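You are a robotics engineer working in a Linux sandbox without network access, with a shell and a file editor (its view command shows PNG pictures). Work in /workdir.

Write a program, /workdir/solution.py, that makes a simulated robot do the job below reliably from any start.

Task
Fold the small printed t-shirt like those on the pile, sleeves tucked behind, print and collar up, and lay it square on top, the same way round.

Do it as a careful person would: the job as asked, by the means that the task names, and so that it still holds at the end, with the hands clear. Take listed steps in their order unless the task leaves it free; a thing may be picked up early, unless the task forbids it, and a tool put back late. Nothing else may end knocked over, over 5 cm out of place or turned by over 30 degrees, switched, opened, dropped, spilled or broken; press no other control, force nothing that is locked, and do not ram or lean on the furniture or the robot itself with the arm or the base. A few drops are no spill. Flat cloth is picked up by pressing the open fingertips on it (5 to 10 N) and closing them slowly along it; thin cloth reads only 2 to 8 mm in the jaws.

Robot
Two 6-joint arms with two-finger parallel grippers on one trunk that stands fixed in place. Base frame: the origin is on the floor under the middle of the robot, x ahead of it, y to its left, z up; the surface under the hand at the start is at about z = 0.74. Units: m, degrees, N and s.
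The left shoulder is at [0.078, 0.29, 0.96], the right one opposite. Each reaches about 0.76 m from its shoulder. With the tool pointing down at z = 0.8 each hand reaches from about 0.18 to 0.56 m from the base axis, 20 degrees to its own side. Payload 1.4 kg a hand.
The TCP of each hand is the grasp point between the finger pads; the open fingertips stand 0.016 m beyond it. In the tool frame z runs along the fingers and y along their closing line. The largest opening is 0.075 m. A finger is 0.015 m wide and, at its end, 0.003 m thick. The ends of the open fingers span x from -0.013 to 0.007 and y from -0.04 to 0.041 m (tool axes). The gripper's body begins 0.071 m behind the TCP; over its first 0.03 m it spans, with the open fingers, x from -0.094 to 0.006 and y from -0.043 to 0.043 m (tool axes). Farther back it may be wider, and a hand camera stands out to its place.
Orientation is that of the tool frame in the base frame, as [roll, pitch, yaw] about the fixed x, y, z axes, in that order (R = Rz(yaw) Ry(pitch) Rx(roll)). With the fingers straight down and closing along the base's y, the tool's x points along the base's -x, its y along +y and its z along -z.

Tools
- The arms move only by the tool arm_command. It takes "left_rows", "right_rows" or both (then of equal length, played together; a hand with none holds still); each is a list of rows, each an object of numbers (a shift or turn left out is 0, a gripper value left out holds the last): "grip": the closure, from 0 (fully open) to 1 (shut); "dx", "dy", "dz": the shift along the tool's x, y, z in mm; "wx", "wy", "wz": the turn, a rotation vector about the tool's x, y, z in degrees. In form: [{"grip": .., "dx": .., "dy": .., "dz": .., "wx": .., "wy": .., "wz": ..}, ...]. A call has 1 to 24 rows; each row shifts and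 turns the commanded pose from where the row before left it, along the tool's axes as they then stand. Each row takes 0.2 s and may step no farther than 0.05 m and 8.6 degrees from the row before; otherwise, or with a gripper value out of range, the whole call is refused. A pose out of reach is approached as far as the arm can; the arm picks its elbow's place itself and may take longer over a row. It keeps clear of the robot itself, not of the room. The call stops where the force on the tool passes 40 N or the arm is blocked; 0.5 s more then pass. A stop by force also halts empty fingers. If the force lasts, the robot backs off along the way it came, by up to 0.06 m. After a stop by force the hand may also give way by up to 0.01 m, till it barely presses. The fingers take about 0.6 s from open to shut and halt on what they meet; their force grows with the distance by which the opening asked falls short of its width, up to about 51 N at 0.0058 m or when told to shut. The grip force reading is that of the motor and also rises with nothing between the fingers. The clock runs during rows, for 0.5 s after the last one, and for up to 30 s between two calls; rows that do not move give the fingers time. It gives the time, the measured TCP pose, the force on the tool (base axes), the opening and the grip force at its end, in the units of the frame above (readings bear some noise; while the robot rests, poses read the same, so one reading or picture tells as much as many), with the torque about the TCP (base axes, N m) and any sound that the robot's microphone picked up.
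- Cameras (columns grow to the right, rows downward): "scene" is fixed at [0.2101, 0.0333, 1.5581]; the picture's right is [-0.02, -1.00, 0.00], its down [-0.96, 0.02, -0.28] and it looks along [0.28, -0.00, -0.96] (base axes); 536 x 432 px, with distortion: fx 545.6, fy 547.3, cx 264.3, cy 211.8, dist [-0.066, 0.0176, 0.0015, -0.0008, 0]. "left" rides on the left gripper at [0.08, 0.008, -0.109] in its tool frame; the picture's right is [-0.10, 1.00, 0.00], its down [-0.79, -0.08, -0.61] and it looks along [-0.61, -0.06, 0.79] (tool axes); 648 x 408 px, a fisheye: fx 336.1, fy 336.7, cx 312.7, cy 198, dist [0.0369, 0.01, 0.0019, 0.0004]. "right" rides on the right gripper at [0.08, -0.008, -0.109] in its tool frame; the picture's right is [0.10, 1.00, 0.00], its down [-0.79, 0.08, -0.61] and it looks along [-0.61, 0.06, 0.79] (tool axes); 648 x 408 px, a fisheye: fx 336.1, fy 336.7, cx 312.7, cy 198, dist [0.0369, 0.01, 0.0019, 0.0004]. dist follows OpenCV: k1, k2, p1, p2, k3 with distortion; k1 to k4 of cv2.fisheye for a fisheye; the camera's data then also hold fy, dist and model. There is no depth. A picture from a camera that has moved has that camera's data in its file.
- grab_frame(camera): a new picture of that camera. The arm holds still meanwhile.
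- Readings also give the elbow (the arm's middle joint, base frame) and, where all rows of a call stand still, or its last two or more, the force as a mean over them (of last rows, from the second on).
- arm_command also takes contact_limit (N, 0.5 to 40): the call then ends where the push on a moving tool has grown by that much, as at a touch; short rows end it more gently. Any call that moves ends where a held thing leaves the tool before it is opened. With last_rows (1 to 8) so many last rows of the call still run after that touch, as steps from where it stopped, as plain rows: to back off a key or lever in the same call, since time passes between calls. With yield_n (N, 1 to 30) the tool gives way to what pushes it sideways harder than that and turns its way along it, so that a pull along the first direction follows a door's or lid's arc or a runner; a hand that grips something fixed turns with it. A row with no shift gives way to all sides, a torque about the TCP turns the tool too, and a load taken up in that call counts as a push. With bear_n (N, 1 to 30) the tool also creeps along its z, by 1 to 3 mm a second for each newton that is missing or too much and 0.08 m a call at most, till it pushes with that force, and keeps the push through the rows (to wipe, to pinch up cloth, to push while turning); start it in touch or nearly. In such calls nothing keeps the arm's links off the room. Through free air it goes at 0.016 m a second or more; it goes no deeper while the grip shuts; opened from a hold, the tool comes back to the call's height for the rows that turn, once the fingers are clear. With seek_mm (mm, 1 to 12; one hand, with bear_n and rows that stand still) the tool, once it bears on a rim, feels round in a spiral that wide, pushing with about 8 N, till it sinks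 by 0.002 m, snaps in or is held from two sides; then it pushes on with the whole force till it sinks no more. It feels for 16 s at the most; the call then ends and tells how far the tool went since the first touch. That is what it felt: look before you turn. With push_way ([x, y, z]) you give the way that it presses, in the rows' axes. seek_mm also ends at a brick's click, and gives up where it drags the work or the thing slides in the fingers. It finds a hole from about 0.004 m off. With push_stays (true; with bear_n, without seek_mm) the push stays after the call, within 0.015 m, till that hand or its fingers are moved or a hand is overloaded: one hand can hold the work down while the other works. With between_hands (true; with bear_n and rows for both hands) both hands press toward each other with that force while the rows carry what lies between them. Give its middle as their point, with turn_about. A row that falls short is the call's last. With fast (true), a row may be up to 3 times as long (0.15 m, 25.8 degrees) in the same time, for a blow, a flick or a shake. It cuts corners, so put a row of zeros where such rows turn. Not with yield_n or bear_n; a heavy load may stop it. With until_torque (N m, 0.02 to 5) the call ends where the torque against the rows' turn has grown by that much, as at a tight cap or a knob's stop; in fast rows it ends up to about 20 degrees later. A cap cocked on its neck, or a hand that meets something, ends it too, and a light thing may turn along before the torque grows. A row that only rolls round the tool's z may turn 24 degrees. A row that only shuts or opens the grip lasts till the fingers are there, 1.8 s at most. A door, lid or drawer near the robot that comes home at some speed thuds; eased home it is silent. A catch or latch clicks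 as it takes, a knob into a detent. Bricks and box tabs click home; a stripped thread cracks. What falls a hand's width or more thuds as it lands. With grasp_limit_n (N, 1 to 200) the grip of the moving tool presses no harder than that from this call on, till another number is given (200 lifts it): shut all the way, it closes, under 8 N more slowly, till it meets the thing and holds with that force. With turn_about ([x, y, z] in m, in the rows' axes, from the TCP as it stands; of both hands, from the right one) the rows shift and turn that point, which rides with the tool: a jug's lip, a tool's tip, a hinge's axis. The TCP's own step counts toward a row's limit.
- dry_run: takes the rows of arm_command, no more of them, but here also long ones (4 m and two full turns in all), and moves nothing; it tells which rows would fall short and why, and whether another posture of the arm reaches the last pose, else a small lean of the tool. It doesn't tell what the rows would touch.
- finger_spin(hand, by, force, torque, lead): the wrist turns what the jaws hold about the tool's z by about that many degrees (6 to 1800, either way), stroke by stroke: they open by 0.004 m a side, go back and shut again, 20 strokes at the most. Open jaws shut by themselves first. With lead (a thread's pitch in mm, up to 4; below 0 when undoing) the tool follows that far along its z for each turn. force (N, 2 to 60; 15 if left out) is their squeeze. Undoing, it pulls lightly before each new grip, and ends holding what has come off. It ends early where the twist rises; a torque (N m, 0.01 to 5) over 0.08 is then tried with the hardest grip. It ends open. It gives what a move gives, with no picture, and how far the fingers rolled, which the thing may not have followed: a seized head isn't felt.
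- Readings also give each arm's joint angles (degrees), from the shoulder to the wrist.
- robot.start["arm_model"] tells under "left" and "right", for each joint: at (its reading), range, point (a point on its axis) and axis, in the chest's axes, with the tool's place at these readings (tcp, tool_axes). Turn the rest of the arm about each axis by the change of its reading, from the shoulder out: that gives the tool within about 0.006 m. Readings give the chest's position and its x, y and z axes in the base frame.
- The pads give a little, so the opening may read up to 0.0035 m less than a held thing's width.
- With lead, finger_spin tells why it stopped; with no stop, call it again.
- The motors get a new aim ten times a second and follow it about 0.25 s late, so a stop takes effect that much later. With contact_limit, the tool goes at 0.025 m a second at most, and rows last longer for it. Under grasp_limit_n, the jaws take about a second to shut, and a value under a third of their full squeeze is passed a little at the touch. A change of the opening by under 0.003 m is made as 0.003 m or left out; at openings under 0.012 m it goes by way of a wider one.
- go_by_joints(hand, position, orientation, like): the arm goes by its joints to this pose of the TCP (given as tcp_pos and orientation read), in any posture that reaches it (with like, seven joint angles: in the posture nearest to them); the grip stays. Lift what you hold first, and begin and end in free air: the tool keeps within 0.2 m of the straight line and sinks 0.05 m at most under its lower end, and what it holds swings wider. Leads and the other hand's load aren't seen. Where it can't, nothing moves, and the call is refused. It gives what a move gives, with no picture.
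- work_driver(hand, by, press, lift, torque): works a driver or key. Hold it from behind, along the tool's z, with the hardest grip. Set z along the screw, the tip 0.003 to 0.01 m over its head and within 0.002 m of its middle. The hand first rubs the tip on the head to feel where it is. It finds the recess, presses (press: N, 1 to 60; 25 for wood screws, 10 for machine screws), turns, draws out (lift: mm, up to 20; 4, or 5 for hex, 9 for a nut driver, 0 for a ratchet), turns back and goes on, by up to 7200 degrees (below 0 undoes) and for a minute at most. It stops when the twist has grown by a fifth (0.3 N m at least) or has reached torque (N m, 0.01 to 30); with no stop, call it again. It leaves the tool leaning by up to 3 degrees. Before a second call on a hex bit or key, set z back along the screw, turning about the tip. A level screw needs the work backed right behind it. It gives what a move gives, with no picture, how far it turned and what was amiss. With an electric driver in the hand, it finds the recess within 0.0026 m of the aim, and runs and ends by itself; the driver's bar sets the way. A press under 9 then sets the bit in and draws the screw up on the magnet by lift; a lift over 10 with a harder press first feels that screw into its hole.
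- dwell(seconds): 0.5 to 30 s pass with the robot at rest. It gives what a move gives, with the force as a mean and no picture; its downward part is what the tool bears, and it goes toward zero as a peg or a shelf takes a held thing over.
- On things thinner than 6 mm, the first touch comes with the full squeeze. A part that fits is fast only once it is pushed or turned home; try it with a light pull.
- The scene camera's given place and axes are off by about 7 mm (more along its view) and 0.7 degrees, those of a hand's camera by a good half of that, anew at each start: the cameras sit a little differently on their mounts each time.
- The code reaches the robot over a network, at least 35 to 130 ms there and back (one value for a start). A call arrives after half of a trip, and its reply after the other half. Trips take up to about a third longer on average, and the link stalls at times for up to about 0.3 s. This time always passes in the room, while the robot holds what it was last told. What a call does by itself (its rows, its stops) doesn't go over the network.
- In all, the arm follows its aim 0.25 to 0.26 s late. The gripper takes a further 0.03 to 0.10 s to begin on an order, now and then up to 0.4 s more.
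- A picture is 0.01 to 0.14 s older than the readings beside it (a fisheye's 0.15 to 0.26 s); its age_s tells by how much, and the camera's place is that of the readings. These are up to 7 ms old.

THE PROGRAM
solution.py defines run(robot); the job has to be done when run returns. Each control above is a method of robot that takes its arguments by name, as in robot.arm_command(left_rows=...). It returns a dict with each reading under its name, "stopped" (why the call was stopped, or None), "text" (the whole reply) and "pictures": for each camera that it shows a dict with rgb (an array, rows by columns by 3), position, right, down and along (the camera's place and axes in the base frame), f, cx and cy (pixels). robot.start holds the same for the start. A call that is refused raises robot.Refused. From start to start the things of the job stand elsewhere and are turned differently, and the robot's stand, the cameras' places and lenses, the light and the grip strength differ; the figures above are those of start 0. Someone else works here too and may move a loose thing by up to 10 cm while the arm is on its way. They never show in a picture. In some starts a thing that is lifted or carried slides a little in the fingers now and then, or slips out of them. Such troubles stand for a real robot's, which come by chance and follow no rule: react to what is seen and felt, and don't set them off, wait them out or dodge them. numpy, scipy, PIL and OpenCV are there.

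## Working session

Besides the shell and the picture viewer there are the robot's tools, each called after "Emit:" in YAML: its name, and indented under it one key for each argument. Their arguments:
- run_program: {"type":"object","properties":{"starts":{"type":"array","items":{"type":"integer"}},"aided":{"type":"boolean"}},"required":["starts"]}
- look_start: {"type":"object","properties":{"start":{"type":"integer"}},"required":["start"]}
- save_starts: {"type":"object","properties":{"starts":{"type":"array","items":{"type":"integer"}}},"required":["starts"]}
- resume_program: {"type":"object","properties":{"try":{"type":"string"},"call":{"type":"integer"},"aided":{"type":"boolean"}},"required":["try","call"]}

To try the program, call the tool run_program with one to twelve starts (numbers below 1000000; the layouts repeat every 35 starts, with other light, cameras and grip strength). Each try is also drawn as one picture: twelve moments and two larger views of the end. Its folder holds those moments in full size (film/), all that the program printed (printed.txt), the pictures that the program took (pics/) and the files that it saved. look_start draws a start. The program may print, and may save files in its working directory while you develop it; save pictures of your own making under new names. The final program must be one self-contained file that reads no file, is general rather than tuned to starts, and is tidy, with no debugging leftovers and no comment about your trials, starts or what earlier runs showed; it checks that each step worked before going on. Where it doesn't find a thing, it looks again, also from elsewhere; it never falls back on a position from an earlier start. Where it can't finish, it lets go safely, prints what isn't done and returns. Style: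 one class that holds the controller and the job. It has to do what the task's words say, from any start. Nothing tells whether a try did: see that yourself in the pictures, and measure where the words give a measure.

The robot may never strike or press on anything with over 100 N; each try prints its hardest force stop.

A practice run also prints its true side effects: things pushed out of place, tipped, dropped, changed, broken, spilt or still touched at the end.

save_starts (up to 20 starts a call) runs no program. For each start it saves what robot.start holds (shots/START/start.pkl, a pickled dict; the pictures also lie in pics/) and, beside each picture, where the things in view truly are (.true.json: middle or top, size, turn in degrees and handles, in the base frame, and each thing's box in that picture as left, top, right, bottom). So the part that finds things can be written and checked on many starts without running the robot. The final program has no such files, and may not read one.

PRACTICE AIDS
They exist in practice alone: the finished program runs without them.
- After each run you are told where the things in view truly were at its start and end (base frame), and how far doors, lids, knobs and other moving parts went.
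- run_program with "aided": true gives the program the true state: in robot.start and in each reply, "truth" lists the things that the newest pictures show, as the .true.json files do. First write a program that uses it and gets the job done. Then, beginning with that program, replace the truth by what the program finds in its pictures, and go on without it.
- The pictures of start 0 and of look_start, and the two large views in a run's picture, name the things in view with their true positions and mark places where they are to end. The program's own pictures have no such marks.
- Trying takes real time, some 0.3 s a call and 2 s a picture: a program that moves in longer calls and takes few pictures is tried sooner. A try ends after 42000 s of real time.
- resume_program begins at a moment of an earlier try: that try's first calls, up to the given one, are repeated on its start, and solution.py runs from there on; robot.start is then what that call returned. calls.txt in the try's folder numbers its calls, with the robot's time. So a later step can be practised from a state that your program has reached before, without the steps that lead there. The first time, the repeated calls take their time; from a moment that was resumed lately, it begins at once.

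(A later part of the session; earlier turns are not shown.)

```bash
cd /workdir; sed -n 1,420p solution.py
```

```text
"""Folds the small printed t-shirt and lays it on the pile of folded ones.

The shirt stays print up throughout. Both hands pinch it on a fold line, lift it and lay it down
again so that what hangs on the other side ends underneath: first one side, then the other, and
last the lower half, on the pile. There it is stroked straight and patted flat. A pile that both
hands can't reach is slid nearer for this and then back to its place.

The soft arms' errors are first measured with the hands' cameras against the flat shirt's outline.

A frame is (x, y, heading in degrees) on the table. In it, u runs toward the collar and v to the left.
"""
import contextlib
import functools
import itertools
import re

import cv2
import numpy as np
from scipy import ndimage
from scipy.spatial.transform import Rotation

SIDE, OTHER = {'left': 1, 'right': -1}, {'left': 'right', 'right': 'left'}
TABLE, TABLE_EDGE = 0.742, 0.19
UP = np.array([0.0, 0.0, 1.0])

# The arm: joints in use, margins to their ends, friction and play (rad), stiffness (N m / rad).
JOINTS = [0, 1, 3, 4, 5, 6]
MARGIN = np.radians([[5, 5], [8, 8], [21, 6], [9, 9], [6, 6], [6, 6]])
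FRICTION = np.radians([0.3, 1.0, 1.0, 1.9, 1.0, 1.3])
PLAY = np.radians([0, 0, 0, 0.35, 0.35, 0.35])
STIFFNESS = np.array([80, 80, 80, 12, 12, 12.0])
EASY_ELBOW = np.radians(38)
# How a reply tells of a row that fell short: the hand, the row and the distance.
SHORTFALL = re.compile(r'(left|right) hand out of reach.*?row (\d+).*?short by ([\d.]+) m')

# The hand: its largest opening and that before a pinch; in tool axes its fingertips, camera, sight and body's corners.
OPEN, PINCH_OPENING = 0.075, 0.048
TIP = np.array([-0.003, 0, 0.016])
LENS, SIGHT = np.array([0.08, 0, -0.109]), np.array([-0.47, 0, 0.883])
BODY = np.array([(x, side * y, z) for side in (1, -1) for x, y, z in
                 [(0.1, 0.02, -0.12), (0, 0.06, -0.055), (-0.095, 0.058, -0.06), (0, 0.04, -0.14)]])

# The left half of the flat shirt, from the middle of its hem, and of a folded one, from its centre.
FLAT_HALF = [(0, 0), (0, 0.1665), (0.26, 0.168), (0.249, 0.2045), (0.337, 0.2595), (0.346, 0.2523),
             (0.385, 0.193), (0.406, 0.153), (0.436, 0.0745), (0.441, 0.064), (0.45, 0.054),
             (0.442, 0.041), (0.4345, 0.015), (0.4345, 0)]
FOLDED_HALF = [(-0.113, 0), (-0.11, 0.075), (-0.1, 0.084), (0.08, 0.091), (0.087, 0.087), (0.099, 0.063),
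               (0.109, 0.052), (0.1, 0.036), (0.096, 0.012), (0.096, 0)]
HALF_WIDTH, PRINT_U, NECK_U = 0.1665, 0.33, 0.4345
FOLDED_LENGTH, FOLDED_WIDTH, FOLDED_THICKNESS = 0.229, 0.189, 0.021

# How far from the middle the side toward the pile and the other one are folded under at the chest (u),
# how much less for each metre toward the collar, and how high the first and the second side are lifted.
FOLD_LINES, CHEST_U, TAPER, LIFTS = (0.087, 0.075), 0.26, 0.025, (0.19, 0.155)
# Where on these lines the hem and the shoulder are pinched (u), and where the hem is best worked on (x).
HEM_U, SHOULDER_U, HEM_X = 0.022, 0.4, 0.235
# The length from the last fold to the neck, how far from the middle that fold is pinched,
# and the least opening of jaws that hold the tucked side as well.
UPPER_LENGTH, FOLD_PINCH, ALL_LAYERS = 0.228, 0.049, 0.0036
FOLD_U = NECK_U - UPPER_LENGTH
# The tilts of the hand next to the pile and of the other one at that pinch, and their roll inward after it;
# how much roll a long reach may add, and how much is taken off for each degree beyond that.
FOLD_TILTS, FOLD_ROLLS, SPARE_ROLL, EASING = (22, 40), (23, 30), 6, 1.3
# How much lower a side that was tucked first is held by the arm that reaches across, and the other side higher.
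DROOP = 0.005
# How far above the pile's top the folded shirt is pressed, and how hard to stroke it and to pat it down.
TOP_LEVEL, STROKE_FORCE, PAT_FORCE = 0.014, 2.5, 4
# Where the collar's middle lies in the frame of the print on a folded shirt,
# and the least hollow and the highest bump of a smooth neckline.
COLLAR, HOLLOW, BUMP = (0.06, 0.004), 0.001, 0.0045
# How far cloth may stick out, and how far the collar and the edges may lie from the pile's.
OVERHANG, TOLERANCE = 0.015, 0.025
# Where a stroke begins on a shoulder (u, and v from the collar), the least and the most that it moves the cloth,
# and how far the fingers go for these.
SHOULDER, STROKES = (0.065, 0.053), ((0, 0.02), (0.008, 0.035))
# How far off the middle the upper half may lie, how far out (v) its edges may be stroked,
# and how much one stroke after the other adds for a buckled collar.
LEEWAY, FARTHEST_EDGE, COLLAR_SLACKS = 0.006, 0.107, (0.016, 0.014, 0.01, 0, 0)
# How far from its base an arm can press on the table, and how far it can carry.
PINCH_REACH, CARRY_REACH = 0.645, 0.745
# Where (x) a far pile is brought, and how slanted a push from its side may be.
PILE_X, SLANT = 0.425, 0.5

# Where (x, and y toward its own side) and with what yaw and tilt a hand looks for the flat shirt and for the pile.
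SHIRT_VIEWS = ((0.45, 0.04, -20, -10), (0.53, 0, 30, 22), (0.46, 0.16, 0, -5), (0.46, 0.3, 30, -5))
PILE_VIEWS = ((0.38, 0.38, 30, -5), (0.46, 0.25, 30, -5), (0.4, 0.53, 30, -5), (0.46, 0.05, 30, -5))
# The points (x, y) of a view from above, and the brightness that the table is given in it.
CELL = 0.002
GRID = np.dstack(np.meshgrid(np.arange(0.1, 0.9, CELL), np.arange(-0.75, 0.75, CELL), indexing='ij'))
GREY = 150

# The estimated errors, as parts of one vector. A hand's are those of its joints (6), of the arm's
# place (3) and of its camera's mount (6). THING is the frame and height of what is looked at.
SCENE, THING, JITTER = slice(0, 6), slice(6, 10), slice(10, 16)
ERRORS = {'left': slice(16, 31), 'right': slice(31, 46)}


class Trouble(Exception):
    """A step didn't work."""


class Blocked(Trouble):
    """An arm couldn't follow its rows."""


def title(step):
    return step.__name__.replace('_', ' ')


def spin(vector):
    return cv2.Rodrigues(np.asarray(vector, float))[0]


def unspin(matrix):
    return cv2.Rodrigues(matrix)[0].ravel()


def way(heading):
    return np.array([np.cos(np.radians(heading)), np.sin(np.radians(heading))])


def heading_of(vector):
    return np.degrees(np.arctan2(vector[1], vector[0]))


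def place(frame, u, v=0.0):
    """Base x and y of the frame's points (u, v)."""
    return frame[:2] + np.multiply.outer(u, way(frame[2])) + np.multiply.outer(v, way(frame[2] + 90))


def local(frame, points):
    """The (u, v) of points in the frame."""
    return (points[..., :2] - frame[:2]) @ np.array([way(frame[2]), way(frame[2] + 90)]).T


def shifted(frame, u, v=0.0, turn=0.0):
    return np.r_[place(frame, u, v), frame[2] + turn]


def hand_for(point):
    """The hand on that point's side."""
    return 'left' if point[1] > 0 else 'right'


def leaned(axes, heading, degrees):
    """Tool axes with the fingertips swung from straight down toward that heading."""
    return spin(np.r_[way(heading - 90), 0] * np.radians(degrees)) @ axes


def tool(yaw, tilt=0.0):
    """Tool axes for jaws that close across the heading yaw, with the fingers tilted along it."""
    return leaned(spin(UP * np.radians(yaw)) @ np.diag([-1.0, 1, -1]), yaw, tilt)


def whole(half):
    """The closed outline of which the left half is given."""
    return np.vstack([half, np.multiply(half[-2::-1], [1, -1])])


def edge_points(half, spacing=0.006):
    """Points along an outline and their outward normals."""
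    corners, points, normals = whole(half), [], []
    for start, end in zip(corners[:-1], corners[1:]):
        along = end - start
        count = int(np.linalg.norm(along) / spacing)
        points += [start + (k + 0.5) / count * along for k in range(count)]
        normals += [np.array([-along[1], along[0]]) / np.linalg.norm(along)] * count
    return np.array(points), np.array(normals)


def project(picture, points):
    """Pixels of points in the base frame; far outside the picture where the lens doesn't see them."""
    x, y, z = ((points - picture['position']) @ picture[axis] for axis in ('right', 'down', 'along'))
    k = picture['dist']
    if picture['model'] == 'fisheye':
        radius = np.maximum(np.hypot(x, y), 1e-9)
        angle = np.arctan2(radius, z)
        gain = angle * np.polyval([k[3], k[2], k[1], k[0], 1], angle ** 2) / radius
        column, row, seen = x * gain, y * gain, angle < 1.35
    else:
        a, b = x / np.maximum(z, 1e-3), y / np.maximum(z, 1e-3)
        square = a * a + b * b
        gain = np.polyval([k[4], k[1], k[0], 1], square)
        column = a * gain + 2 * k[2] * a * b + k[3] * (square + 2 * a * a)
        row = b * gain + k[2] * (square + 2 * b * b) + 2 * k[3] * a * b
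        seen = square < 1
    pixels = np.stack([picture['f'] * column + picture['cx'], picture['fy'] * row + picture['cy']], -1)
    return np.where(seen[..., None], pixels, -1000.0)


def sample(picture, pixels):
    """The picture's colours at these pixels; NaN outside it and on a hand camera's own open fingers."""
    columns, rows = pixels[..., 0].astype('f4'), pixels[..., 1].astype('f4')
    colours = cv2.remap(picture['smooth'], columns, rows, cv2.INTER_LINEAR, borderValue=[np.nan] * 3)
    if picture['model'] == 'fisheye':
        aside, below = np.abs(columns - picture['cx']), rows - picture['cy']
        colours[(below > 85) | (aside > 58) & (below > np.maximum(1.15 * aside - 185, -55))] = np.nan
    return colours


def top_view(picture, height):
    """The picture's colours at the points of the grid, taken to lie at that height."""
    return sample(picture, project(picture, np.dstack([GRID, np.full(GRID.shape[:2], height)])))


def filled(view, more):
    """The view from above with its gaps filled from another one."""
    return np.where(np.isnan(view), more, view)


def find_edges(picture, points, normals, reach):
    """Looks across each point's edge, within reach pixels, for a step from dark to light.

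    Gives which were found, the direction looked in, and the edge's place along that direction.
    """
    pixels = project(picture, points)
    along = project(picture, points + 0.002 * np.cross(UP, normals)) - pixels
    across = along[:, ::-1] * [-1, 1] / np.maximum(np.linalg.norm(along, axis=1, keepdims=True), 1e-9)
    offsets = np.arange(-reach - 3, reach + 4.0)
    light = sample(picture, pixels[:, None] + offsets[:, None] * across[:, None]).max(-1)
    steps = np.nan_to_num((light[:, 4:-2] - light[:, 2:-4]) * (light[:, 6:] + 8 > 1.45 * (light[:, :-6] + 8)))
    steps *= 1 - 0.5 * (offsets[3:-3] / reach) ** 2
    best = np.clip(steps.argmax(1), 1, 2 * reach - 1)
    before, peak, after = (steps[np.arange(len(best)), best + k] for k in (-1, 0, 1))
    found = (np.minimum(before, after) > 0) & (peak >= np.maximum(before, after))
    offset = best - reach + 0.5 * (before - after) / np.minimum(before - 2 * peak + after, -1e-6)
    return found & np.isfinite(light[:, reach + 3]), across, (pixels * across).sum(1) + offset


def find_prints(view):
    """The coloured prints on dark cloth that a view from above shows.

    Gives for each its frame (the yellow end is the collar's) and the cloth's brightness.
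    """
    def square(side):
        return np.ones((2 * int(side / CELL / 2) + 1,) * 2, 'u1')

    view = np.nan_to_num(view)
    light = view.max(-1)
    colour = light - view.min(-1)
    vivid = (colour > 0.5 * light) & (colour > 45)
    labels, _ = ndimage.label(cv2.morphologyEx(vivid.astype('u1'), cv2.MORPH_CLOSE, square(0.02)))
    areas, prints = np.bincount(labels.ravel()) * CELL ** 2, []
    for label in np.flatnonzero((areas > 0.002) & (areas < 0.016)):
        blob = labels == label
        inner, outer = (cv2.dilate(blob.astype('u1'), square(side)) for side in (0.02, 0.045))
        rim = (outer > inner) & (light > 0)
        if rim.any() and np.percentile(light[rim], 75) < 0.5 * np.percentile(light[blob], 75):
            warm, yellow = (np.average(GRID[blob], 0, np.maximum(view[blob, k] - view[blob, 2], 1e-3)) for k in (0, 1))
            prints.append((np.r_[warm, heading_of(yellow - warm)], np.median(light[rim])))
    return prints


def nearest_print(view, point):
    """The one of these prints that is nearest to the point, or None if none is near it."""
    prints = [(np.linalg.norm(mark[:2] - point[:2]), mark, level) for mark, level in find_prints(view)]
    distance, mark, level = min(prints, key=lambda found: found[0], default=(np.inf, None, None))
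    return (mark, level) if distance < 0.14 else None


def dark_cloth(view, core, allowed):
    """The allowed cells of an evened view that the dark cloth covers which lies in the core cells."""
    light = view.max(-1)
    seen = light[core & np.isfinite(light)]
    level = np.percentile(seen, 15) if len(seen) else GREY
    labels, _ = ndimage.label(ndimage.binary_opening((light < 0.65 * level + 0.3 * GREY) & allowed, iterations=2))
    if level > GREY / 2 or not labels[core].any():
        return np.zeros_like(core)
    return labels == np.bincount(labels[core & (labels > 0)]).argmax()


def neckline(u, v):
    """The depth of the neckline's hollow and the height of a bump in it, for cloth points with v from its middle."""
    line = np.array([u[np.abs(v - across) < 0.002].max(initial=0) for across in np.linspace(-0.064, 0.064, 33)])
    hollow = min(line[:8].max(), line[-8:].max()) - np.median(line[13:20])
    return hollow, (line[11:-11] - (line[7:-15] + line[15:-7]) / 2).max()


def beyond_edges(frame, points):
    """How far points lie outside a folded shirt with this frame."""
    return (np.abs(local(frame, points)) - [FOLDED_LENGTH / 2, FOLDED_WIDTH / 2]).max(-1)


class ShirtFolder:
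    """The controller of the two arms, what their cameras measure, and the job."""

    def __init__(self, robot):
        self.robot, self.reading = robot, robot.start
        self.arms = {hand: self.arm_from(robot.start['arm_model'][hand]) for hand in SIDE}
        self.errors, self.doubt = np.zeros(46), np.zeros((46, 46))
        self.doubt[SCENE, SCENE] = np.diag([0.007, 0.007, 0.012, 0.012, 0.012, 0.012]) ** 2
        for hand in SIDE:
            spread = np.diag(np.r_[np.radians([0.3, 0.2, 0.25, 2.8, 1.6, 2.2]), [0.004] * 3, [0.003] * 3, [0.005] * 3])
            # The fingertips are nearly where they read in the posture of the start.
            spread[6:9, 3:6] = -self.chain(hand, self.joints(hand))[2][:3, 3:] @ spread[3:6, 3:6]
            self.doubt[ERRORS[hand], ERRORS[hand]] = spread @ spread.T
        # The shirt's frame and the hand that takes its shoulders; the pile's frame, its top and where it belongs.
        self.shirt, self.far, self.pile, self.top, self.home = None, None, None, None, None
        # Where the hands have pinched the cloth, and the cells of the grid that the scene camera isn't trusted for.
        self.spots, self.blind = {}, np.zeros(GRID.shape[:2], bool)
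        self.commanded, self.goal, self.posture, self.pressing = {}, {}, {}, {}
        self.slack = {hand: np.zeros(6) for hand in SIDE}
        self.start_from_reading(SIDE)

    # ---- The arms ----

    def arm_from(self, model):
        chest = np.array(self.reading['chest position'])
        limits = np.radians(np.array(model['range'])[JOINTS])
        axes = np.array(model['axis'])[JOINTS]
        tool_axes = spin(unspin(np.array(model['tool_axes']).T))
        return {'at': np.radians(np.array(model['at'])[JOINTS]), 'points': np.array(model['point'])[JOINTS] + chest,
                'axes': axes / np.linalg.norm(axes, axis=1, keepdims=True), 'tool': tool_axes,
                'tip': model['tcp'] + chest + tool_axes @ TIP,
                'low': limits[:, 0] + MARGIN[:, 0], 'high': limits[:, 1] - MARGIN[:, 1]}

    def joints(self, hand):
        return np.radians(np.array(self.reading[hand + '_joint angles'])[JOINTS])

    def chain(self, hand, joints):
        """The fingertips' place, the tool's axes and their Jacobian, as the motors would read them."""
        arm = self.arms[hand]
        turn, shift, points, axes = np.eye(3), np.zeros(3), [], []
        for axis, point, angle in zip(arm['axes'], arm['points'], joints - arm['at']):
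            points.append(turn @ point + shift)
            axes.append(turn @ axis)
            step = spin(axis * angle)
            turn, shift = turn @ step, shift + turn @ (point - step @ point)
        tip = turn @ arm['tip'] + shift
        return tip, turn @ arm['tool'], np.hstack([np.cross(axes, tip - points), axes]).T

    def true_chain(self, hand, joints, errors=None):
        """The same as they truly are, by the estimated errors."""
        errors = (self.errors if errors is None else errors)[ERRORS[hand]]
        tip, axes, jacobian = self.chain(hand, joints + errors[:6])
        return tip + errors[6:9], axes, jacobian

    def distance(self, hand, point):
        """How far a point lies from the axis of that arm's base."""
        return np.linalg.norm(point[:2] - self.arms[hand]['points'][0, :2])

    def obstacles(self, point):
        """How deep a point lies in the table, the pile, the robot's stand and an arm's base, and the ways out."""
        yield TABLE + 0.026 - point[2], UP
        if self.pile is not None:
            yield min(self.top + 0.026 - point[2], 0.02 - beyond_edges(self.pile, point)), UP
        depths = np.array([0.185 - point[0], 0.46 - abs(point[1]), 0.882 - point[2]])
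        face = depths.argmin()
        yield depths[face], np.eye(3)[face] * (np.sign(point[1]) if face == 1 else 1)
        out = np.array([point[0] - 0.055, point[1] - 0.3 * np.sign(point[1]), 0])
        if point[2] < 1.05:
            yield 0.085 - np.linalg.norm(out), out / np.linalg.norm(out)

    def solve(self, hand, tip, axes, joints):
        """Joint angles that put the fingertips there. The tool's axes give way to reach and obstacles."""
        low, high = self.arms[hand]['low'], self.arms[hand]['high']
        weights = np.array([1, 1, 1, 0.02, 0.02, 0.02])
        joints = np.clip(joints, low, high)
        for _ in range(60):
            now, now_axes, jacobian = self.true_chain(hand, joints)
            misses = list(weights * np.r_[tip - now, unspin(axes @ now_axes.T)])
            slopes = list(jacobian * weights[:, None])
            if joints[2] < EASY_ELBOW:
                misses.append(0.02 * (EASY_ELBOW - joints[2]))
                slopes.append(0.02 * np.eye(6)[2])
            for lever in (BODY - TIP) @ now_axes.T:
                for depth, out in self.obstacles(now + lever):
                    if depth > 0:
                        misses.append(0.3 * depth)
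                        slopes.append(0.3 * np.r_[out, np.cross(lever, out)] @ jacobian)
            misses, slopes = np.array(misses), np.array(slopes)
            free, step = np.ones(6, bool), np.zeros(6)
            while free.any():
                part = slopes[:, free]
                step[free] = np.linalg.solve(part.T @ part + 1e-4 * np.eye(free.sum()),
                                             part.T @ (misses - slopes[:, ~free] @ step[~free]))
                beyond = free & ((joints + step < low) | (joints + step > high))
                if not beyond.any():
                    break
                step[beyond] = (np.clip(joints + step, low, high) - joints)[beyond]
                free &= ~beyond
            size = np.abs(step).max()
            joints = np.clip(joints + step * min(1, 0.25 / max(size, 1e-9)), low, high)
            if size < 4e-4:
                break
        return joints

    def forced_turn(self, hand, tip, axes):
        """The turn from these tool axes to the nearest that the hand can have with its fingertips there."""
        return unspin(self.true_chain(hand, self.solve(hand, tip, axes, self.posture[hand]))[1] @ axes.T)

    def start_from_reading(self, hands):
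        """Takes the measured poses as the commanded ones, as the robot does after a stop."""
        for hand in hands:
            axes = Rotation.from_euler('xyz', self.reading[hand + '_orientation'], degrees=True).as_matrix()
            self.commanded[hand] = (np.array(self.reading[hand + '_tcp_pos']), axes)
            self.posture[hand], self.pressing[hand] = self.joints(hand), 0.0
            self.goal[hand] = self.true_chain(hand, self.posture[hand])[:2]

    def aim(self, hand, tip, axes, press):
        """The TCP pose to command so that the soft joints come to rest there, pressing down so hard."""
        joints = self.solve(hand, tip, axes, self.posture[hand])
        lever = self.true_chain(hand, joints)[2][2]
        give = -lever / STIFFNESS * min(press, 0.042 / (lever ** 2 / STIFFNESS).sum())
        moved = joints - self.posture[hand] + (give if press > self.pressing[hand] else 0)
        self.slack[hand] = np.clip(self.slack[hand] + moved / np.radians(0.8), -1, 1)
        self.posture[hand], self.pressing[hand] = joints, press
        tip, axes, _ = self.chain(hand, joints + (FRICTION + PLAY) * self.slack[hand] + give)
        return tip - axes @ TIP, axes

    def rows_to(self, hands, point):
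        """The rows that take these hands from their goals to a point of a path, each with the poses it leads to."""
        start = {hand: self.goal[hand] + (self.pressing[hand],) for hand in hands}
        self.goal.update({hand: (np.array(point[hand][0], float), point[hand][1]) for hand in hands if hand in point})
        shift = {hand: self.goal[hand][0] - start[hand][0] for hand in hands}
        turn = {hand: unspin(start[hand][1].T @ self.goal[hand][1]) for hand in hands}
        count = int(np.ceil(max([point.get('rows', 1)]
                                + [np.linalg.norm(shift[hand]) / point.get('step', 0.045) for hand in hands]
                                + [np.linalg.norm(turn[hand]) / np.radians(7) for hand in hands]) - 1e-6))
        grip = {'grip': 1 - point['opening'] / OPEN} if 'opening' in point else {}
```

```bash
cd /workdir; sed -n 420,760p solution.py
```

```text
        grip = {'grip': 1 - point['opening'] / OPEN} if 'opening' in point else {}
        for share in np.arange(1, count + 1) / count:
            steps = {}
            for hand, (tip, axes, press) in start.items():
                tcp, tcp_axes = self.aim(hand, tip + share * shift[hand], axes @ spin(share * turn[hand]),
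                                         press + share * (point.get('press', 0) - press))
                steps[hand] = (tcp - self.commanded[hand][0], unspin(self.commanded[hand][1].T @ tcp_axes))
            parts = 1 + int(max(max(np.linalg.norm(move) / 0.0495, np.linalg.norm(twist) / np.radians(8.5))
                                for move, twist in steps.values()))
            for _ in range(parts):
                row = {}
                for hand, (move, twist) in steps.items():
                    tcp, axes = self.commanded[hand]
                    self.commanded[hand] = (tcp + move / parts, axes @ spin(twist / parts))
                    values = np.r_[1000 * move @ axes, np.degrees(twist)] / parts
                    row[hand] = dict(zip(('dx', 'dy', 'dz', 'wx', 'wy', 'wz'), values.tolist()), **grip)
                yield row, dict(self.commanded)

    def send(self, rows, **options):
        """Plays rows of one or both hands."""
        try:
            self.reading = self.robot.arm_command(**{hand + '_rows': [row[hand] for row in rows] for hand in rows[0]},
                                                  **options)
            stopped = self.reading['stopped']
        except self.robot.Refused as refusal:
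            stopped = str(refusal)
        if stopped:
            self.start_from_reading(SIDE)
            raise (Blocked if 'blocked' in stopped else Trouble)(stopped)

    def move(self, *path):
        """Follows a path of points {hand: (fingertips' place, tool axes)}.

        A point may also give the step (m) or least number of rows to it, the jaws' opening and a press (N).
        Where a row falls short, the path goes on to its next point if the hands have come near this one.
        """
        hands = [hand for hand in SIDE if any(hand in point for point in path)]
        before = dict(self.commanded)
        rows = [(index, *entry) for index, point in enumerate(path) for entry in self.rows_to(hands, point)]
        for call in np.array_split(range(len(rows)), -(-len(rows) // (14 if self.spots else 24))) if rows else ():
            self.send([rows[k][1] for k in call])
            short = SHORTFALL.findall(self.reading['text'])
            if short:
                last = call[0] + int(short[0][1]) - 1
                index, _, poses = rows[last]
                self.start_from_reading(hands)
                self.commanded = poses
                for hand, _, shortfall in short:
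                    tcp, axes = poses[hand]
                    back = (rows[last - 1][2] if last else before)[hand][0] - tcp
                    poses[hand] = (tcp + back * float(shortfall) / max(np.linalg.norm(back), 1e-3), axes)
                    if hand in path[index] and np.linalg.norm(self.goal[hand][0] - path[index][hand][0]) > 0.06:
                        raise Trouble(f'the {hand} hand fell short')
                return self.move(*path[index + 1:])

    def set_jaws(self, hands, opening, **options):
        self.send([{hand: {'grip': 1 - opening / OPEN} for hand in hands}], **options)

    # ---- The cameras ----

    def look(self, camera):
        picture = dict(self.robot.grab_frame(camera=camera)['pictures'][camera], name=camera)
        picture.update({key: np.array(picture[key], float) for key in ('position', 'right', 'down', 'along')})
        picture['smooth'] = cv2.GaussianBlur(picture['rgb'].astype('f4'), (0, 0), 0.9)
        if camera in SIDE:
            picture.update(joints=self.joints(camera), play=PLAY * self.slack[camera])
        return picture

    def look_at(self, hand, target, yaw, tilt, distance):
        """A picture of the target from that hand, as near this yaw and tilt as it gets, with its camera so far off."""
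        axes, back = tool(yaw, tilt), distance * SIGHT + LENS - TIP
        for _ in range(4):
            axes = spin(0.5 * self.forced_turn(hand, target - axes @ back, axes)) @ axes
        pose = {hand: (target - axes @ back, axes), 'opening': OPEN}
        self.move(pose, dict(pose, rows=2))
        return self.look(hand)

    def corrected(self, picture, errors=None):
        """The picture with its camera's place and axes put right by the estimated errors."""
        errors = self.errors if errors is None else errors
        if picture['name'] in SIDE:
            hand, mount = picture['name'], errors[ERRORS[picture['name']]][9:]
            read_tip, read_axes, _ = self.chain(hand, picture['joints'])
            tip, axes, _ = self.true_chain(hand, picture['joints'] - picture['play'] + errors[JITTER], errors)
            position = tip + axes @ (read_axes.T @ (picture['position'] - read_tip) + mount[:3])
            turn = axes @ spin(mount[3:]) @ read_axes.T
        else:
            position, turn = picture['position'] + errors[SCENE][:3], spin(errors[SCENE][3:])
        return dict(picture, position=position, **{axis: turn @ picture[axis] for axis in ('right', 'down', 'along')})

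    def expect(self, frame, height, spread):
        """Makes a new thing the one that is looked at, with the spread of its x, y, heading and height."""
        self.errors[THING] = np.r_[frame, height]
        self.doubt[THING], self.doubt[:, THING] = 0, 0
        self.doubt[THING, THING] = np.diag(spread) ** 2

    def align(self, picture, half, thick=False):
        """Refines the thing's frame and the errors by its outline in the picture; tells whether that fitted.

        Of a thick thing only the edges count whose sides face away from the camera.
        """
        def laid(errors):
            frame, height = errors[THING][:3], errors[THING][3]
            return np.c_[place(frame, *outline.T), np.full(len(outline), height)]

        def offsets(errors):
            return ((project(self.corrected(picture, errors), laid(errors)) * across).sum(1) - edges)[found]

        outline, normals = edge_points(half)
        doubt = self.doubt.copy()
        doubt[JITTER], doubt[:, JITTER] = 0, 0
        doubt[JITTER, JITTER] = np.eye(6) * np.radians(0.25) ** 2
        prior, before = np.linalg.inv(doubt), self.errors.copy()
        before[JITTER] = 0
        errors = before.copy()
        own = np.r_[THING, JITTER, ERRORS[picture['name']]] if picture['name'] in SIDE else np.r_[THING, SCENE]
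        for reach in (45, 35, 25, 15, 8, 5, 4):
            view, points = self.corrected(picture, errors), laid(errors)
            outward = np.c_[place(np.r_[0, 0, errors[THING][2]], *normals.T), np.zeros(len(points))]
            found, across, edges = find_edges(view, points, outward, reach)
            shown = np.isfinite(sample(view, project(view, points)[None])[0, :, 0])
            if thick:
                shown &= ((points - view['position']) * outward).sum(1) > 0.05
            found &= shown
            if found.sum() < 20:
                return False
            scale, slopes = max(0.8, reach / 6), np.zeros((found.sum(), len(errors)))
            misses = offsets(errors)
            for k in own:
                slopes[:, k] = (offsets(errors + 1e-5 * np.eye(len(errors))[k]) - misses) / 1e-5
            for _ in range(3):
                weights = 1 / (1 + (misses / scale) ** 2) / (3 * scale) ** 2
                information = prior + slopes.T @ (slopes * weights[:, None])
                errors -= np.linalg.solve(information, slopes.T @ (weights * misses) + prior @ (errors - before))
                misses = offsets(errors)
        if (np.abs(misses) < 2).sum() < 0.6 * shown.sum():
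            return False
        errors[JITTER] = 0
        self.errors, self.doubt = errors, np.linalg.inv(information)
        return True

    def flat_fit(self, picture):
        """How well the flat shirt's outline, as far as it shows, fits round one of the prints, and in which frame."""
        outline, normals = edge_points(FLAT_HALF)
        view, best = self.corrected(picture), (0.0, None)
        for mark, level in find_prints(top_view(view, TABLE)):
            for turn in range(-30, 31, 2):
                frame = shifted(mark + [0, 0, turn], -PRINT_U)
                rims = np.array([place(frame, *(outline + out * normals).T) for out in (-0.018, 0.018)])
                light = sample(view, project(view, np.dstack([rims, np.full(rims.shape[:2], TABLE)]))).max(-1)
                shown = max(np.isfinite(light).all(0).sum(), len(outline) / 2)
                score = np.sum((light[0] < 1.5 * level) & (light[1] > 1.5 * level)) / shown
                best = max(best, (score, frame), key=lambda pair: pair[0])
        return best

    def even_view(self, picture, height, point):
        """The picture as seen from above, with the table round that point brought to an even grey."""
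        view = top_view(self.corrected(picture), height)
        around = view[(np.linalg.norm(GRID - point, axis=-1) < 0.3) & np.isfinite(view[..., 0])]
        return view * GREY / np.percentile(around, 85, axis=0) if len(around) else view

    def cloth_near(self, frame):
        """The points (x, y) that the shirt covers which lies about in this frame, and how far up (u) it shows.

        What the scene camera doesn't show of its lower half, a hand looks at.
        """
        u, v = np.moveaxis(local(frame, GRID), -1, 0)
        core = (np.abs(u - 0.2) < 0.2) & (np.abs(v) < 0.1)
        allowed = (GRID[..., 0] > TABLE_EDGE) & (beyond_edges(self.pile, GRID) > 0.015)
        view = self.even_view(self.look('scene'), TABLE + 0.006, place(frame, 0.22))
        view[self.blind] = np.nan
        rim = np.searchsorted(GRID[:, 0, 0], TABLE_EDGE + 0.02)
        for _ in range(5):
            cloth = dark_cloth(view, core, allowed)
            # What is dark along the table's edge is cloth only where it goes on over the table.
            cloth[:rim] &= cloth[rim]
            hidden = ndimage.binary_dilation(cloth, iterations=2) & np.isnan(view[..., 0]) & allowed
            missing = GRID[hidden & (u < 0.23) if cloth.any() else core]
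            if len(missing) < 20:
                return GRID[cloth], u[hidden & (u > 0.23) & (np.abs(v) < 0.11)].min(initial=NECK_U)
            target = missing[np.linalg.norm(missing - missing[-1], axis=1) < 0.2].mean(0)
            hand = hand_for(target)
            bearing = heading_of(target - self.arms[hand]['points'][0, :2])
            picture = self.look_at(hand, np.r_[target + 0.05 * way(bearing), TABLE], bearing, 0, 0.34)
            view = filled(view, self.even_view(picture, TABLE + 0.006, place(frame, 0.22)))
            self.move(self.aside(hand))
        raise Trouble("the shirt doesn't show where it was laid")

    def along_edges(self, frame, middle):
        """The shirt's frame by its hem and the line that `middle` makes of its right and left edges (v).

        Also gives its points (x, y) and its widths.
        """
        points, length = self.cloth_near(frame)
        for _ in range(2):
            u, v = local(frame, points).T
            columns = [u[np.abs(v - across) < 0.005] for across in np.arange(-0.05, 0.051, 0.01)]
            hem = np.median([column.min() for column in columns if len(column)] or [u.min()])
            stations = np.arange(hem + 0.05, min(length - 0.01, hem + 0.39), 0.02)
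            rows = [v[np.abs(u - station) < 0.01] for station in stations]
            if len(rows) < 4 or not all(map(len, rows)):
                raise Trouble('the shirt is bunched up')
            slope, offset = np.polyfit(stations - hem, [middle(row.min(), row.max()) for row in rows], 1)
            frame, length = shifted(frame, hem, offset, heading_of([1, slope])), length - hem
        return frame, points, np.array([np.ptp(row) for row in rows])

    # ---- Finding things ----

    def aside(self, *hands):
        """The point of a path at which these hands, or both, are open and out of the scene camera's view."""
        poses = {hand: ([0.3, 0.42 * SIDE[hand], 1.0], tool(10 * SIDE[hand])) for hand in hands or SIDE}
        return dict(poses, opening=OPEN)

    def survey(self, views):
        """Pictures of the table, first from above and then from each hand, in one of these views after another."""
        yield self.look('scene')
        for hand in ('right', 'left'):
            for x, y, yaw, tilt in views:
                yield self.look_at(hand, np.array([x, y * SIDE[hand], TABLE]), yaw * SIDE[hand], tilt, 0.37)
            self.move(self.aside(hand))

    def find_shirt(self):
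        """The frame of the flat shirt."""
        for picture in self.survey(SHIRT_VIEWS):
            score, frame = self.flat_fit(picture)
            if score > 0.5:
                self.expect(frame, TABLE, [0.03, 0.03, 5, 0.001])
                if self.align(picture, FLAT_HALF):
                    if picture['name'] in SIDE:
                        self.move(self.aside())
                    return self.errors[THING][:3].copy()
        raise Trouble('no flat shirt was found')

    def calibrate(self, shirt):
        """Measures the errors of arms and cameras against the flat shirt's outline. Gives its frame anew."""
        for hand, side in SIDE.items():
            fitted = 0
            for u, v, yaw, tilt, distance in ((0.2, 0.04, -20, -10, 0.36), (0.3, 0, 30, 22, 0.34),
                                              (0.36, 0, -10, 32, 0.34), (0.2, 0.02, -55, 8, 0.32),
                                              (0.25, -0.04, -90, 30, 0.33), (0.2, 0.08, -95, -15, 0.34),
                                              (0.12, 0.08, -30, -22, 0.3)):
                target = np.r_[place(shirt, u, v * side), TABLE]
                fitted += self.align(self.look_at(hand, target, yaw * side, tilt, distance), FLAT_HALF)
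            self.move(self.aside(hand))
            if fitted < 3:
                raise Trouble(f"the {hand} hand's camera doesn't make out the shirt")
        return self.errors[THING][:3].copy()

    def calibrate_scene(self, shirt):
        """Does the same for the scene camera, and notes what else is dark to it, so that it isn't taken for cloth."""
        picture = self.look('scene')
        self.align(picture, FLAT_HALF)
        light = self.even_view(picture, TABLE + 0.006, place(shirt, 0.22)).max(-1)
        corners = (place(shirt, *whole(FLAT_HALF).T) - GRID[0, 0]) / CELL
        flat = cv2.fillPoly(np.zeros(light.shape, 'u1'), [np.int32(corners[:, ::-1].round())], 1)
        bare = ~ndimage.binary_dilation(flat, iterations=5) & (GRID[..., 0] > TABLE_EDGE + 0.013)
        self.blind = ndimage.binary_dilation(bare & (light < GREY / 2), iterations=2)

    def views_of(self, pile, top):
        """Pictures from over the pile, by the hand on its side."""
        hand = hand_for(pile)
        for yaw, v in ((70, 0.01), (20, 0), (-60, -0.01)):
            yield self.look_at(hand, np.r_[place(pile, 0, v * SIDE[hand]), top], yaw * SIDE[hand], -20, 0.28)
        self.move(self.aside())

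    def measure_pile(self, pile, top):
        """Measures the frame and height of the pile's top shirt, which is about there. Tells whether it showed."""
        fitted = 0
        for picture in self.views_of(pile, top):
            found = nearest_print(top_view(self.corrected(picture), top), pile)
            if found and not fitted:
                self.expect(found[0], top - FOLDED_THICKNESS / 2, [0.02, 0.02, 10, 0.015])
            if found or fitted:
                fitted += self.align(picture, FOLDED_HALF, thick=True)
        if fitted:
            self.pile, self.top = self.errors[THING][:3].copy(), self.errors[THING][3] + FOLDED_THICKNESS / 2
        return fitted > 0

    def find_pile(self, shirt):
        """Measures the pile where it last was, or else looks for a print other than that of the shirt."""
        if self.pile is not None and self.measure_pile(self.pile, self.top):
            return
        top = TABLE + 3 * FOLDED_THICKNESS
        for picture in self.survey(PILE_VIEWS):
            for mark, _ in find_prints(top_view(self.corrected(picture), top)):
                apart = np.linalg.norm(mark[:2] - place(shirt, PRINT_U)) > 0.15
                if apart and self.measure_pile(np.r_[mark[:2], 0], top):
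                    return
        raise Trouble('no pile was found')

    def fold_line(self, side, u):
        """The v at which that side is folded under, so far up the shirt."""
        return side * (FOLD_LINES[0 if side * self.pile[1] > 0 else 1] - TAPER * (u - CHEST_U))

    def find_tucked(self, shirt, side):
        """The frame of the shirt that is tucked under on that side, by that fold and the hem's other corner."""
        line = self.fold_line(side, PRINT_U) - 0.002 * side
        shirt, points, widths = self.along_edges(shirt, lambda right, left: (left if side > 0 else right) - line)
        if abs(np.median(widths[:8]) - HALF_WIDTH - abs(line)) > 0.05:
            raise Trouble("the shirt's first side isn't tucked under")
        outward = local(shirt, points) @ [-1, -side]
        corner = points[outward > outward.max() - 0.006].mean(0) + place(np.r_[0, 0, shirt[2]], -0.002, -0.002 * side)
        heading = heading_of(place(shirt, PRINT_U) - corner) - side * heading_of([PRINT_U, HALF_WIDTH])
        if abs(heading - shirt[2]) > 12:
            raise Trouble("the shirt's open side doesn't lie flat")
        return shifted(np.r_[place(shirt, PRINT_U), heading], -PRINT_U)

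    def find_strip(self, shirt):
        """The frame of the strip that the shirt is with both sides tucked under."""
        shirt, _, widths = self.along_edges(shirt, lambda right, left: (right + left) / 2)
        if abs(np.median(widths) - sum(FOLD_LINES)) > 0.045:
            raise Trouble("the shirt's second side isn't tucked under")
        return shirt

    def look_at_top(self):
        """The frame of the print on top of the pile, and the points (x, y) of the cloth round it."""
        height = self.top + FOLDED_THICKNESS
        views = [self.even_view(picture, height, self.pile[:2]) for picture in self.views_of(self.pile, height)]
        found = nearest_print(functools.reduce(filled, views), self.pile)
        if not found:
            raise Trouble('no print shows on top of the pile')
        core = beyond_edges(self.pile, GRID) < -0.01
        return found[0], GRID[dark_cloth(np.fmax.reduce(views), core, GRID[..., 0] > TABLE_EDGE + 0.04)]

    def sticks_out(self, side):
        """Tells whether cloth sticks out on that side of the pile.

        The camera is held over the pile's edge, so that what droops down its side shows too.
        """
        target = np.r_[place(self.pile, 0, side * (FOLDED_WIDTH / 2 + OVERHANG)), self.top]
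        picture = self.look_at(hand_for(self.pile), target, self.pile[2], 0, 0.3)
        u, v = np.moveaxis(local(self.pile, GRID), -1, 0)
        out = side * v - FOLDED_WIDTH / 2
        band = (np.abs(u) < FOLDED_LENGTH / 2) & (out > -0.035) & (GRID[..., 0] > TABLE_EDGE + 0.04)
        cloth = dark_cloth(self.even_view(picture, self.top, self.pile[:2]), band & (out < -0.01), band)
        edge = [out[cloth & (np.abs(u - station) < 0.005)].max(initial=0) for station in np.linspace(-0.1, 0.1, 21)]
        return max(edge) > min(np.percentile(edge, 25) + OVERHANG, TOLERANCE)

    # ---- Handling cloth ----

    def reaching(self, hand, point, heading):
```

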